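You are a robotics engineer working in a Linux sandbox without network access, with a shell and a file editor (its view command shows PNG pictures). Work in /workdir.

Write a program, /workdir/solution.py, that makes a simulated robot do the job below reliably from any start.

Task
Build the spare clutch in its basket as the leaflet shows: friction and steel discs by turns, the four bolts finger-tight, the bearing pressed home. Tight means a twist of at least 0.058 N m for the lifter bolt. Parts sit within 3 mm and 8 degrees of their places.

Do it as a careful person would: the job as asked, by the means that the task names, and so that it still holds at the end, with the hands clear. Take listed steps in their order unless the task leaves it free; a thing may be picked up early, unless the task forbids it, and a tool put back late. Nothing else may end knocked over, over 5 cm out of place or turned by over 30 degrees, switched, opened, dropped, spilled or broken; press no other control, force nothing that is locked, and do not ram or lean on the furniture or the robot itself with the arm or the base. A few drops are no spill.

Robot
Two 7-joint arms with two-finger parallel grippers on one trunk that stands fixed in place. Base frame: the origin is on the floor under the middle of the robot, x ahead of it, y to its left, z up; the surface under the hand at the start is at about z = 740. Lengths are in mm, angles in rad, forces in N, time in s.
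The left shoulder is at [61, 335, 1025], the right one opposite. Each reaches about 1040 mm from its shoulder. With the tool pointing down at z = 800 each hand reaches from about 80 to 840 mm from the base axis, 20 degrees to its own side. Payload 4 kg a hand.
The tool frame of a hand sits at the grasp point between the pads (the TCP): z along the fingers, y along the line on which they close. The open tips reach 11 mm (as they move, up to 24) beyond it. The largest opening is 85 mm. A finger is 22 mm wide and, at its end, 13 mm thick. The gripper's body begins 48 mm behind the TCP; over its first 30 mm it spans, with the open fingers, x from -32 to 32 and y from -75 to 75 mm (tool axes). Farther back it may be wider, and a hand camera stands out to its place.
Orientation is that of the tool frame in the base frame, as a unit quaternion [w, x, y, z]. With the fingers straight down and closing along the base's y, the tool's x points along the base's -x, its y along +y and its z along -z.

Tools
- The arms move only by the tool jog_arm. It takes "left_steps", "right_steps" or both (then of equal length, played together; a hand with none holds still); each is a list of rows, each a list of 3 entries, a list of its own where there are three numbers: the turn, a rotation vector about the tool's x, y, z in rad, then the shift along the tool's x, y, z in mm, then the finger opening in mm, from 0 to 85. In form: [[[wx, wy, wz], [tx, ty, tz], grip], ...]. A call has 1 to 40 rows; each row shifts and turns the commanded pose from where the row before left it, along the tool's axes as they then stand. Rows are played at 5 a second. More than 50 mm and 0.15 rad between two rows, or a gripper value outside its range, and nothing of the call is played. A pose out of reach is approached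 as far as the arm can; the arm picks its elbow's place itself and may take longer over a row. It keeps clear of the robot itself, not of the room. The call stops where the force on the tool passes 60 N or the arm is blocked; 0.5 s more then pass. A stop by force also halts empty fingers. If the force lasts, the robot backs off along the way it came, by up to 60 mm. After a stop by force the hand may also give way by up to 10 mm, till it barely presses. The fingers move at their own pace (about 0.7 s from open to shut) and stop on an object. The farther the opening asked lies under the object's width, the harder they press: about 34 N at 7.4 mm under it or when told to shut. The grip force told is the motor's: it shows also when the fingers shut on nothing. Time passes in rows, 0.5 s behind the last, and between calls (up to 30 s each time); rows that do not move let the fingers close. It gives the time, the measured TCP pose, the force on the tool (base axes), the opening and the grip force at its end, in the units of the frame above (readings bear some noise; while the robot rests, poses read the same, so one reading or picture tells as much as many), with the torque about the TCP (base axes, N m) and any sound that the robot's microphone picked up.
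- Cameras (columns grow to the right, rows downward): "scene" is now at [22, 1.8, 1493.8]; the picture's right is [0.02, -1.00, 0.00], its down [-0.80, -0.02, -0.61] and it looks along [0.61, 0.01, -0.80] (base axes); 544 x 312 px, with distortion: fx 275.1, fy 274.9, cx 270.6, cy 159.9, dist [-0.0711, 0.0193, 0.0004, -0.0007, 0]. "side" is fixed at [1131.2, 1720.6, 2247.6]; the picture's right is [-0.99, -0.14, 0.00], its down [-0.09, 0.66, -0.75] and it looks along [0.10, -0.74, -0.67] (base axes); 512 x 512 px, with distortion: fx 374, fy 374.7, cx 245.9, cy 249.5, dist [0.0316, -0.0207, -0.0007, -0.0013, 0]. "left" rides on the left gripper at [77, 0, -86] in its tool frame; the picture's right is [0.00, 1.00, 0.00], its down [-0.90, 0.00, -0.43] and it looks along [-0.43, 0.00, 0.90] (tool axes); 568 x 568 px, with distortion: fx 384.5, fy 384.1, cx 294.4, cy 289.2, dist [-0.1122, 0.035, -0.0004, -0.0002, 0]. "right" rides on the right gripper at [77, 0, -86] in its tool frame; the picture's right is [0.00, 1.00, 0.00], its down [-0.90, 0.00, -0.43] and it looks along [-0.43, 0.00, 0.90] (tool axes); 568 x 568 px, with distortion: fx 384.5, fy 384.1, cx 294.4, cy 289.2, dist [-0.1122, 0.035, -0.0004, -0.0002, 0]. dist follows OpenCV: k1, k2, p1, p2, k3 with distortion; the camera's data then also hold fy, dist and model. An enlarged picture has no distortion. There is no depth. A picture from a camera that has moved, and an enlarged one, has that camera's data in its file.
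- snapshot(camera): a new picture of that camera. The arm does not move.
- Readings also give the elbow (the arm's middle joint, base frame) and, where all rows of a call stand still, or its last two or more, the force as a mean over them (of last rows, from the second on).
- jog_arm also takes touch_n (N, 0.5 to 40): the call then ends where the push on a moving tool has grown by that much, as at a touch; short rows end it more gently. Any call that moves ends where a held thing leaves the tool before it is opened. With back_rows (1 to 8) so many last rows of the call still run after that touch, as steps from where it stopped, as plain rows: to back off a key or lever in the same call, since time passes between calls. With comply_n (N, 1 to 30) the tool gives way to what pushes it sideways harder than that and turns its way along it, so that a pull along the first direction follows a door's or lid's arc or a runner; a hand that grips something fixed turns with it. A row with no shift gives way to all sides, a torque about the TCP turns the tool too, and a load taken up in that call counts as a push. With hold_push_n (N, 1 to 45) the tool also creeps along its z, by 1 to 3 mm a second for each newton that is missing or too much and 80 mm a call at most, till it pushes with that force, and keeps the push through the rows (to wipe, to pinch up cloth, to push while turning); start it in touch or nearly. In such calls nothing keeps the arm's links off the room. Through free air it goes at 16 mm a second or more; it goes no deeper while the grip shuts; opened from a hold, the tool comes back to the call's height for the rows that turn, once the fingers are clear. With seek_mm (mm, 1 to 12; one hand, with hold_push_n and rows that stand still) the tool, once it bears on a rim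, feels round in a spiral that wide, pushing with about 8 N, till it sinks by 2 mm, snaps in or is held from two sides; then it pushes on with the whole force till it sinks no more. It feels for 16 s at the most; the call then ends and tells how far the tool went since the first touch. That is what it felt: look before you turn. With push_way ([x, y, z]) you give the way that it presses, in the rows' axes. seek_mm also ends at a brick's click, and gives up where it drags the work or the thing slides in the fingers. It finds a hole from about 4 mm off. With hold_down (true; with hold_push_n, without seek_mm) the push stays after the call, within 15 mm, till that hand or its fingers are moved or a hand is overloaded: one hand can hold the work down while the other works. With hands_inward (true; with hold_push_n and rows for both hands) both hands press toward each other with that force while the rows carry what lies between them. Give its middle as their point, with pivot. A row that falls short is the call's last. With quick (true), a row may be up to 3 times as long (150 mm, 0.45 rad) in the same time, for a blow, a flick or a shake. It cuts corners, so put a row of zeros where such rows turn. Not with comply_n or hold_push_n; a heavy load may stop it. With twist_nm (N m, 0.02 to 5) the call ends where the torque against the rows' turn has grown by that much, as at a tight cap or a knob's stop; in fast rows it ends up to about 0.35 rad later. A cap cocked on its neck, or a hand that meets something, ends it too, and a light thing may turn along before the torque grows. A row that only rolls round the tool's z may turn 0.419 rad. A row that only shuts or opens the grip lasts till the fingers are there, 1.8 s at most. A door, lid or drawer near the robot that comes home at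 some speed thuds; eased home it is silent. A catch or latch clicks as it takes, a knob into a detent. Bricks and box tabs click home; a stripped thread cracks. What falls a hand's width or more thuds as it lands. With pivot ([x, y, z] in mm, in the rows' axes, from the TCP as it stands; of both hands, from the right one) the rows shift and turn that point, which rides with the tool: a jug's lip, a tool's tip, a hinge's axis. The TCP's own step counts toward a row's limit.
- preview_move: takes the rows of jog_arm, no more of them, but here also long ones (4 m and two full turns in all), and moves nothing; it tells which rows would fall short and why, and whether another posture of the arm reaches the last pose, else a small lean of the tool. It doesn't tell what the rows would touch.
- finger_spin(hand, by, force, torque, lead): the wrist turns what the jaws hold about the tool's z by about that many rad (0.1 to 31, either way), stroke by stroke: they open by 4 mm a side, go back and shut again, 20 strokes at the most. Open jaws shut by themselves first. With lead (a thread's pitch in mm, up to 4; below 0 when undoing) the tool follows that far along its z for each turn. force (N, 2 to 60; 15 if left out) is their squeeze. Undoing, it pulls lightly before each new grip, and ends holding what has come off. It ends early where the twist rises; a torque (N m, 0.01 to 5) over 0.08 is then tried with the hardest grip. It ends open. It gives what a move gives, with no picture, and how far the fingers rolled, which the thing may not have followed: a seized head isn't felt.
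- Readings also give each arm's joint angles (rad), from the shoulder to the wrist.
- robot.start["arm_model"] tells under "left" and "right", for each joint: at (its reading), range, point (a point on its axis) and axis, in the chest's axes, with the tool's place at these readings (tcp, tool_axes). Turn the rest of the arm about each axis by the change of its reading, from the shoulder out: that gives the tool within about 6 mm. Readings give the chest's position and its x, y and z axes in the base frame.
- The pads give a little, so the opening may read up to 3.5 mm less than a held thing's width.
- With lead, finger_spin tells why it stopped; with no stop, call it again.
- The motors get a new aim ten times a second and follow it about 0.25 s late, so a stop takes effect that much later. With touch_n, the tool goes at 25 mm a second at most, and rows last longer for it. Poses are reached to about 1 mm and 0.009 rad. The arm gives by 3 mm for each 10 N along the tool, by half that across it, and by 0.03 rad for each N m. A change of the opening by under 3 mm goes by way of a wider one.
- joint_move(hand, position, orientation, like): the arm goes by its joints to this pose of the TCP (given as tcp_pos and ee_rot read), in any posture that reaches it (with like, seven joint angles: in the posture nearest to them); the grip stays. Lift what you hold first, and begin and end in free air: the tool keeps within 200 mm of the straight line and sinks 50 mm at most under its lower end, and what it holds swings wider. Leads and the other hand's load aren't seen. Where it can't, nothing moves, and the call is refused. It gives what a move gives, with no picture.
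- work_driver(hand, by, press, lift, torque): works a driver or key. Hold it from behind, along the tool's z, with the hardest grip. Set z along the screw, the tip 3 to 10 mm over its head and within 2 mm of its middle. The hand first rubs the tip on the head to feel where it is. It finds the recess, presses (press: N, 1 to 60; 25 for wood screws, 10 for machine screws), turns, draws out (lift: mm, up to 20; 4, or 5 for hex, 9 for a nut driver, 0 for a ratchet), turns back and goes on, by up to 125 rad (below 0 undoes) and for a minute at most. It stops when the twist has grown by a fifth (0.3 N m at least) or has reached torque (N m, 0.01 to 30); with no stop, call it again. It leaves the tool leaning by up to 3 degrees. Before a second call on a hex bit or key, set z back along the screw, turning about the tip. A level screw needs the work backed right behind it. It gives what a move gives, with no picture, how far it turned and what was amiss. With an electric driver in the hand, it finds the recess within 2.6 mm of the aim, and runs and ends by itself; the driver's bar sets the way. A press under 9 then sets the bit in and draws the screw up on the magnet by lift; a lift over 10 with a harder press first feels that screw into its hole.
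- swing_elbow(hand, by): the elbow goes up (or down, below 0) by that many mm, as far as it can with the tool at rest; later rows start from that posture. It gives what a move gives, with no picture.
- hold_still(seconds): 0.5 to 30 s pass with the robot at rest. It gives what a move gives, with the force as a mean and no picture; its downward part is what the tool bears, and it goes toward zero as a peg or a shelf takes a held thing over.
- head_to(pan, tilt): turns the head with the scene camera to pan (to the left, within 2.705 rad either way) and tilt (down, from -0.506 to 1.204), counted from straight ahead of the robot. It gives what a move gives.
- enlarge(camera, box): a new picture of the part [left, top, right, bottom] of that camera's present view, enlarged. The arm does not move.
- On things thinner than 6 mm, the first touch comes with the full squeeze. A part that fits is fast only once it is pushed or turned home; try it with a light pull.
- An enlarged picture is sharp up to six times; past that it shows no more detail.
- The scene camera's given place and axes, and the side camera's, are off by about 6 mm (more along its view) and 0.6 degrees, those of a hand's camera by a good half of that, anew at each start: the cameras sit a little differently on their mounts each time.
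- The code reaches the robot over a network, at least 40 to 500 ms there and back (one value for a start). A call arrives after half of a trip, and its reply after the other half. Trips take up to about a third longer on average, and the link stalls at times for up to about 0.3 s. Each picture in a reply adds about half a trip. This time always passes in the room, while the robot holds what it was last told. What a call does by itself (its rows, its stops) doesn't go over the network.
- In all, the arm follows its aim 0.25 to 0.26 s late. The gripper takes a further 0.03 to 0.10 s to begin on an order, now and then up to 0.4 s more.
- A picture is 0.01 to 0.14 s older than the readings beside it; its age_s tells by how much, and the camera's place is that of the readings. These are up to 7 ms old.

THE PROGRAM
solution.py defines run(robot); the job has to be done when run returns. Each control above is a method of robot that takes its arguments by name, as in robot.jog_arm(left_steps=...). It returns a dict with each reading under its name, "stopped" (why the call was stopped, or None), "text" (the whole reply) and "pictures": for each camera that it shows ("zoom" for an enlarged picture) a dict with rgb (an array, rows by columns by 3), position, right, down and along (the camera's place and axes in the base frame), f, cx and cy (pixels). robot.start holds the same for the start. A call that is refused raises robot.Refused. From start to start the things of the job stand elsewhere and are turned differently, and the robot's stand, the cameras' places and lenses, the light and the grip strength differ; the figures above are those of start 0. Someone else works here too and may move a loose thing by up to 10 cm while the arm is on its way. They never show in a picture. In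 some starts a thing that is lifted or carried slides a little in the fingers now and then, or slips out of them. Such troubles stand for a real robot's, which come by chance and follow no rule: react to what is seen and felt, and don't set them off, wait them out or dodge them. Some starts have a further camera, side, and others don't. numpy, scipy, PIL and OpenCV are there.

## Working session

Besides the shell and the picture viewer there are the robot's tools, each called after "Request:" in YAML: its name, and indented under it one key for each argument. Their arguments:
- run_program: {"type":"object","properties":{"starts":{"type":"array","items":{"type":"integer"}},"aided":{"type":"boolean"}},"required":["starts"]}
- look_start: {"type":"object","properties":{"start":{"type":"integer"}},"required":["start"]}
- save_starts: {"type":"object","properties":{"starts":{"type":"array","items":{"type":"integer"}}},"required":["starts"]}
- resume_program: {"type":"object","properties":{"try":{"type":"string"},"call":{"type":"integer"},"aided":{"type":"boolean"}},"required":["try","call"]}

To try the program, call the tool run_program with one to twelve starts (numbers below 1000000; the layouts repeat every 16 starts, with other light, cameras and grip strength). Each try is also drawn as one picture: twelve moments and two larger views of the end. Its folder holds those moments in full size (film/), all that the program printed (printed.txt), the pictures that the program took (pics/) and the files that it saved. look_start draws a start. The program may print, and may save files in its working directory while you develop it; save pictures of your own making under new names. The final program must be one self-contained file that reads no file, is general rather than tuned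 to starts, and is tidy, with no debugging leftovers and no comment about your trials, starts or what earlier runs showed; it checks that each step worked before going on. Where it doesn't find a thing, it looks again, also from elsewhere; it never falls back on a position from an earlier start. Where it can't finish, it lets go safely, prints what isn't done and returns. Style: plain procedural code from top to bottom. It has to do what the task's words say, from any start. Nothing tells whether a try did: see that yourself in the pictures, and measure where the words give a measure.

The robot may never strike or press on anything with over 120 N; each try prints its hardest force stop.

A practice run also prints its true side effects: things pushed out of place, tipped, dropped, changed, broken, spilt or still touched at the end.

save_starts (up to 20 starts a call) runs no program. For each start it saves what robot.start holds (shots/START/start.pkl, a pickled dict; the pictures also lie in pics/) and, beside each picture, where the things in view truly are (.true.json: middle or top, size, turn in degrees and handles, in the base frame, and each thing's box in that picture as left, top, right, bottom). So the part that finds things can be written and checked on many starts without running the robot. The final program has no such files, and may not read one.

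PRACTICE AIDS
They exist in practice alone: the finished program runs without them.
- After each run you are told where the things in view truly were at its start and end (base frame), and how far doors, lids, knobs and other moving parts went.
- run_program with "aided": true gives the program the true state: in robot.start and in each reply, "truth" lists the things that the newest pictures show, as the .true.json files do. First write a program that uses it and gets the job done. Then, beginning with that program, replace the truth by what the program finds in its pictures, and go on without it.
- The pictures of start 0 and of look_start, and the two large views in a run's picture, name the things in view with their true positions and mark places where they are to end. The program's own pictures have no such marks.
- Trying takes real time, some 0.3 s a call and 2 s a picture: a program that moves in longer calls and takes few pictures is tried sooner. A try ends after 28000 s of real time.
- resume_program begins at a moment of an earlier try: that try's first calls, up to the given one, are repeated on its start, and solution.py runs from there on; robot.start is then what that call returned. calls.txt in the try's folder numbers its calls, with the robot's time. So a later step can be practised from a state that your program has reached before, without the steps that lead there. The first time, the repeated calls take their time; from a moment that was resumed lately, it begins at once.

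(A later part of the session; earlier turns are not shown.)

View /workdir/out/end_montage_030.png

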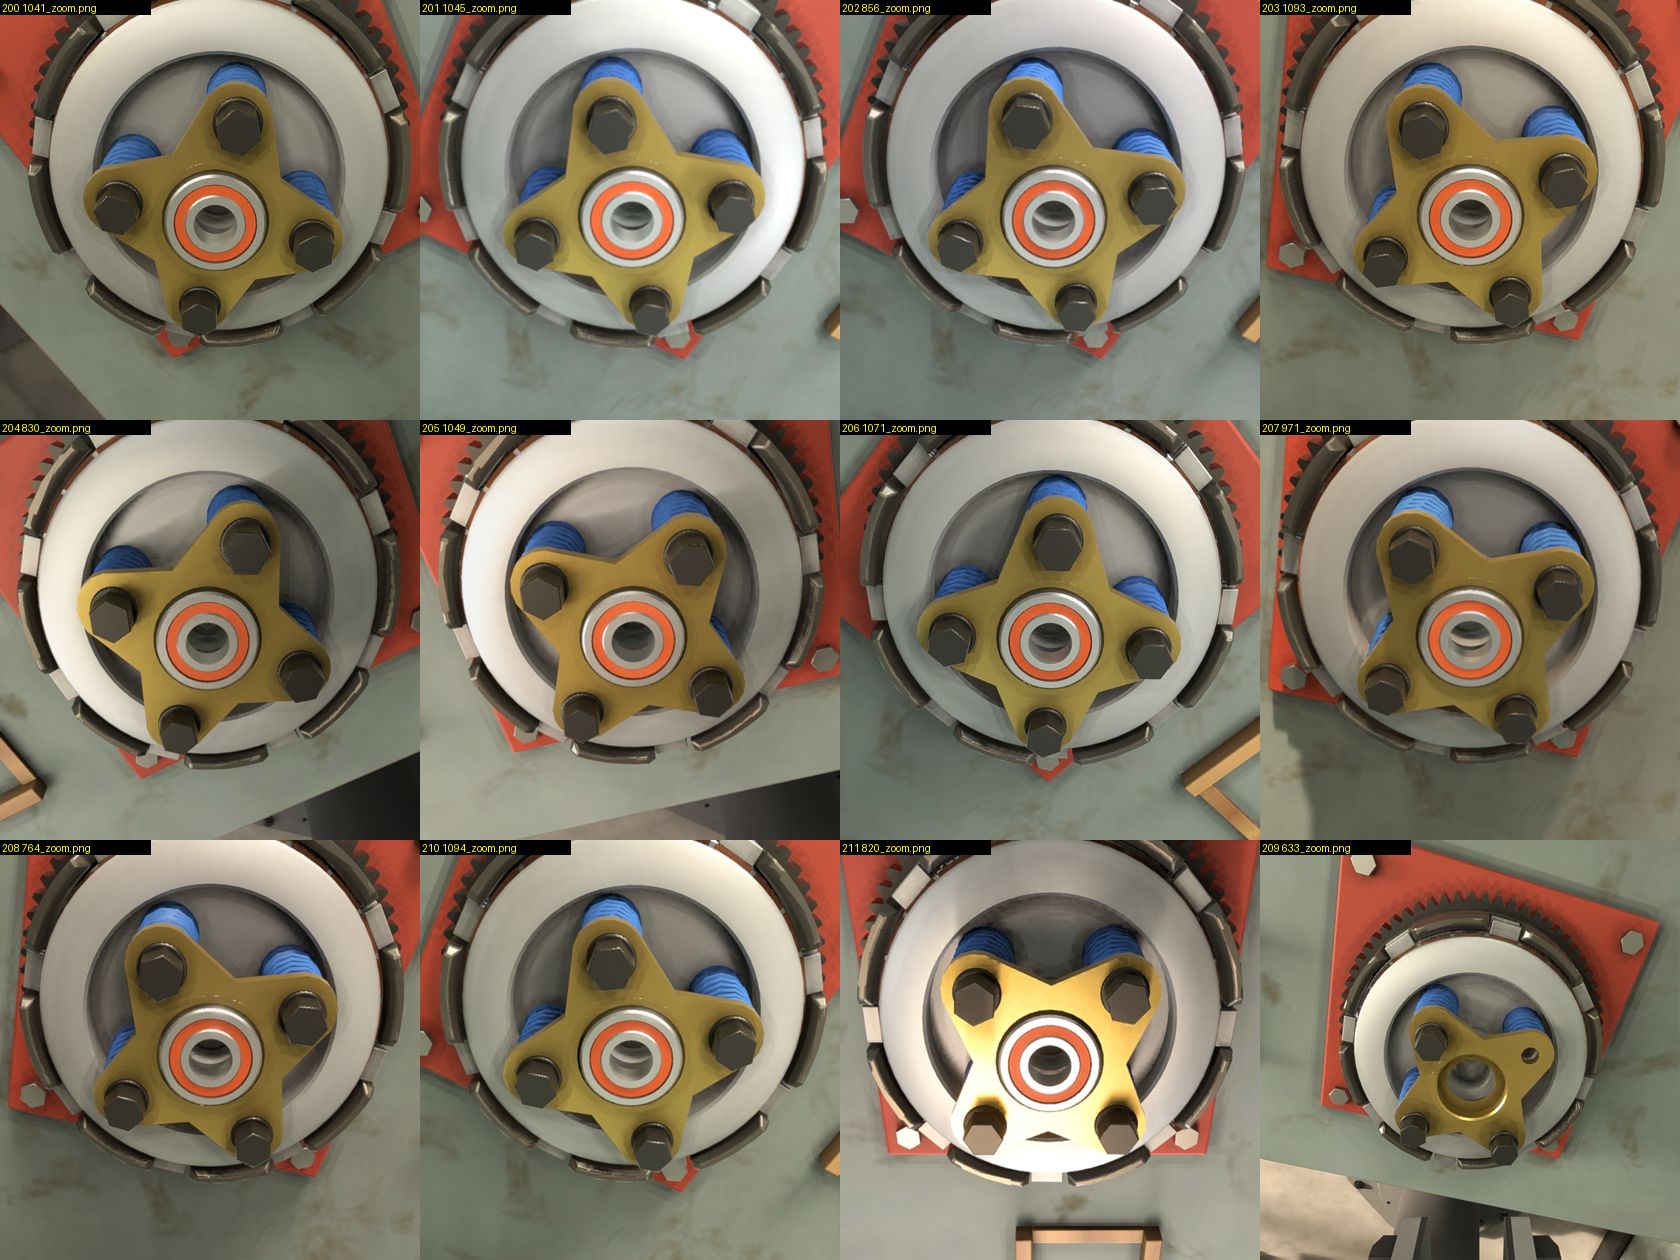

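```bash
cd /workdir; for s in $(seq 200 211); do echo "== $s"; cut -c1-170 runs/030_start$s/printed.txt; done; python3 -m py_compile solution.py && echo compiles; grep -nE "open\(|imread|pickle|truth|np\.load" solution.py | head
```

```text
== 200
Trying again: the left hand was stopped as it rose (stopped in row 6 (left hand): the held thing left the tool; the commanded pose is now the measured one).
The clutch is built.
== 201
The clutch is built.
== 202
The clutch is built.
== 203
The clutch is built.
== 204
Trying again: the spring is not where it was.
The clutch is built.
== 205
The clutch is built.
== 206
The clutch is built.
== 207
Trying again: the left hand was stopped as it rose (stopped in row 8 (left hand): the held thing left the tool; the commanded pose is now the measured one).
The clutch is built.
== 208
Trying again: the right arm was stopped on its way (stopped (right hand): the held thing left the tool; the commanded pose is now the measured one).
Trying again: the right arm was stopped on its way (stopped (right hand): the held thing left the tool; the commanded pose is now the measured one).
The clutch is built.
== 209
Trying again: the fingers hold 0 mm instead of 11 mm.
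Trying again: the right arm was stopped on its way (stopped (right hand): the held thing left the tool; the commanded pose is now the measured one).
Trying again: the right arm was stopped on its way (stopped (right hand): the held thing left the tool; the commanded pose is now the measured one).
Stopped: no bolt is to be seen. Not done: bolts set, bolts tight, bearing pressed home.
== 210
Trying again: the right arm was stopped on its way (stopped (right hand): the held thing left the tool; the commanded pose is now the measured one).
The clutch is built.
== 211
Trying again: the spring is not where it was.
The clutch is built.
compiles
```

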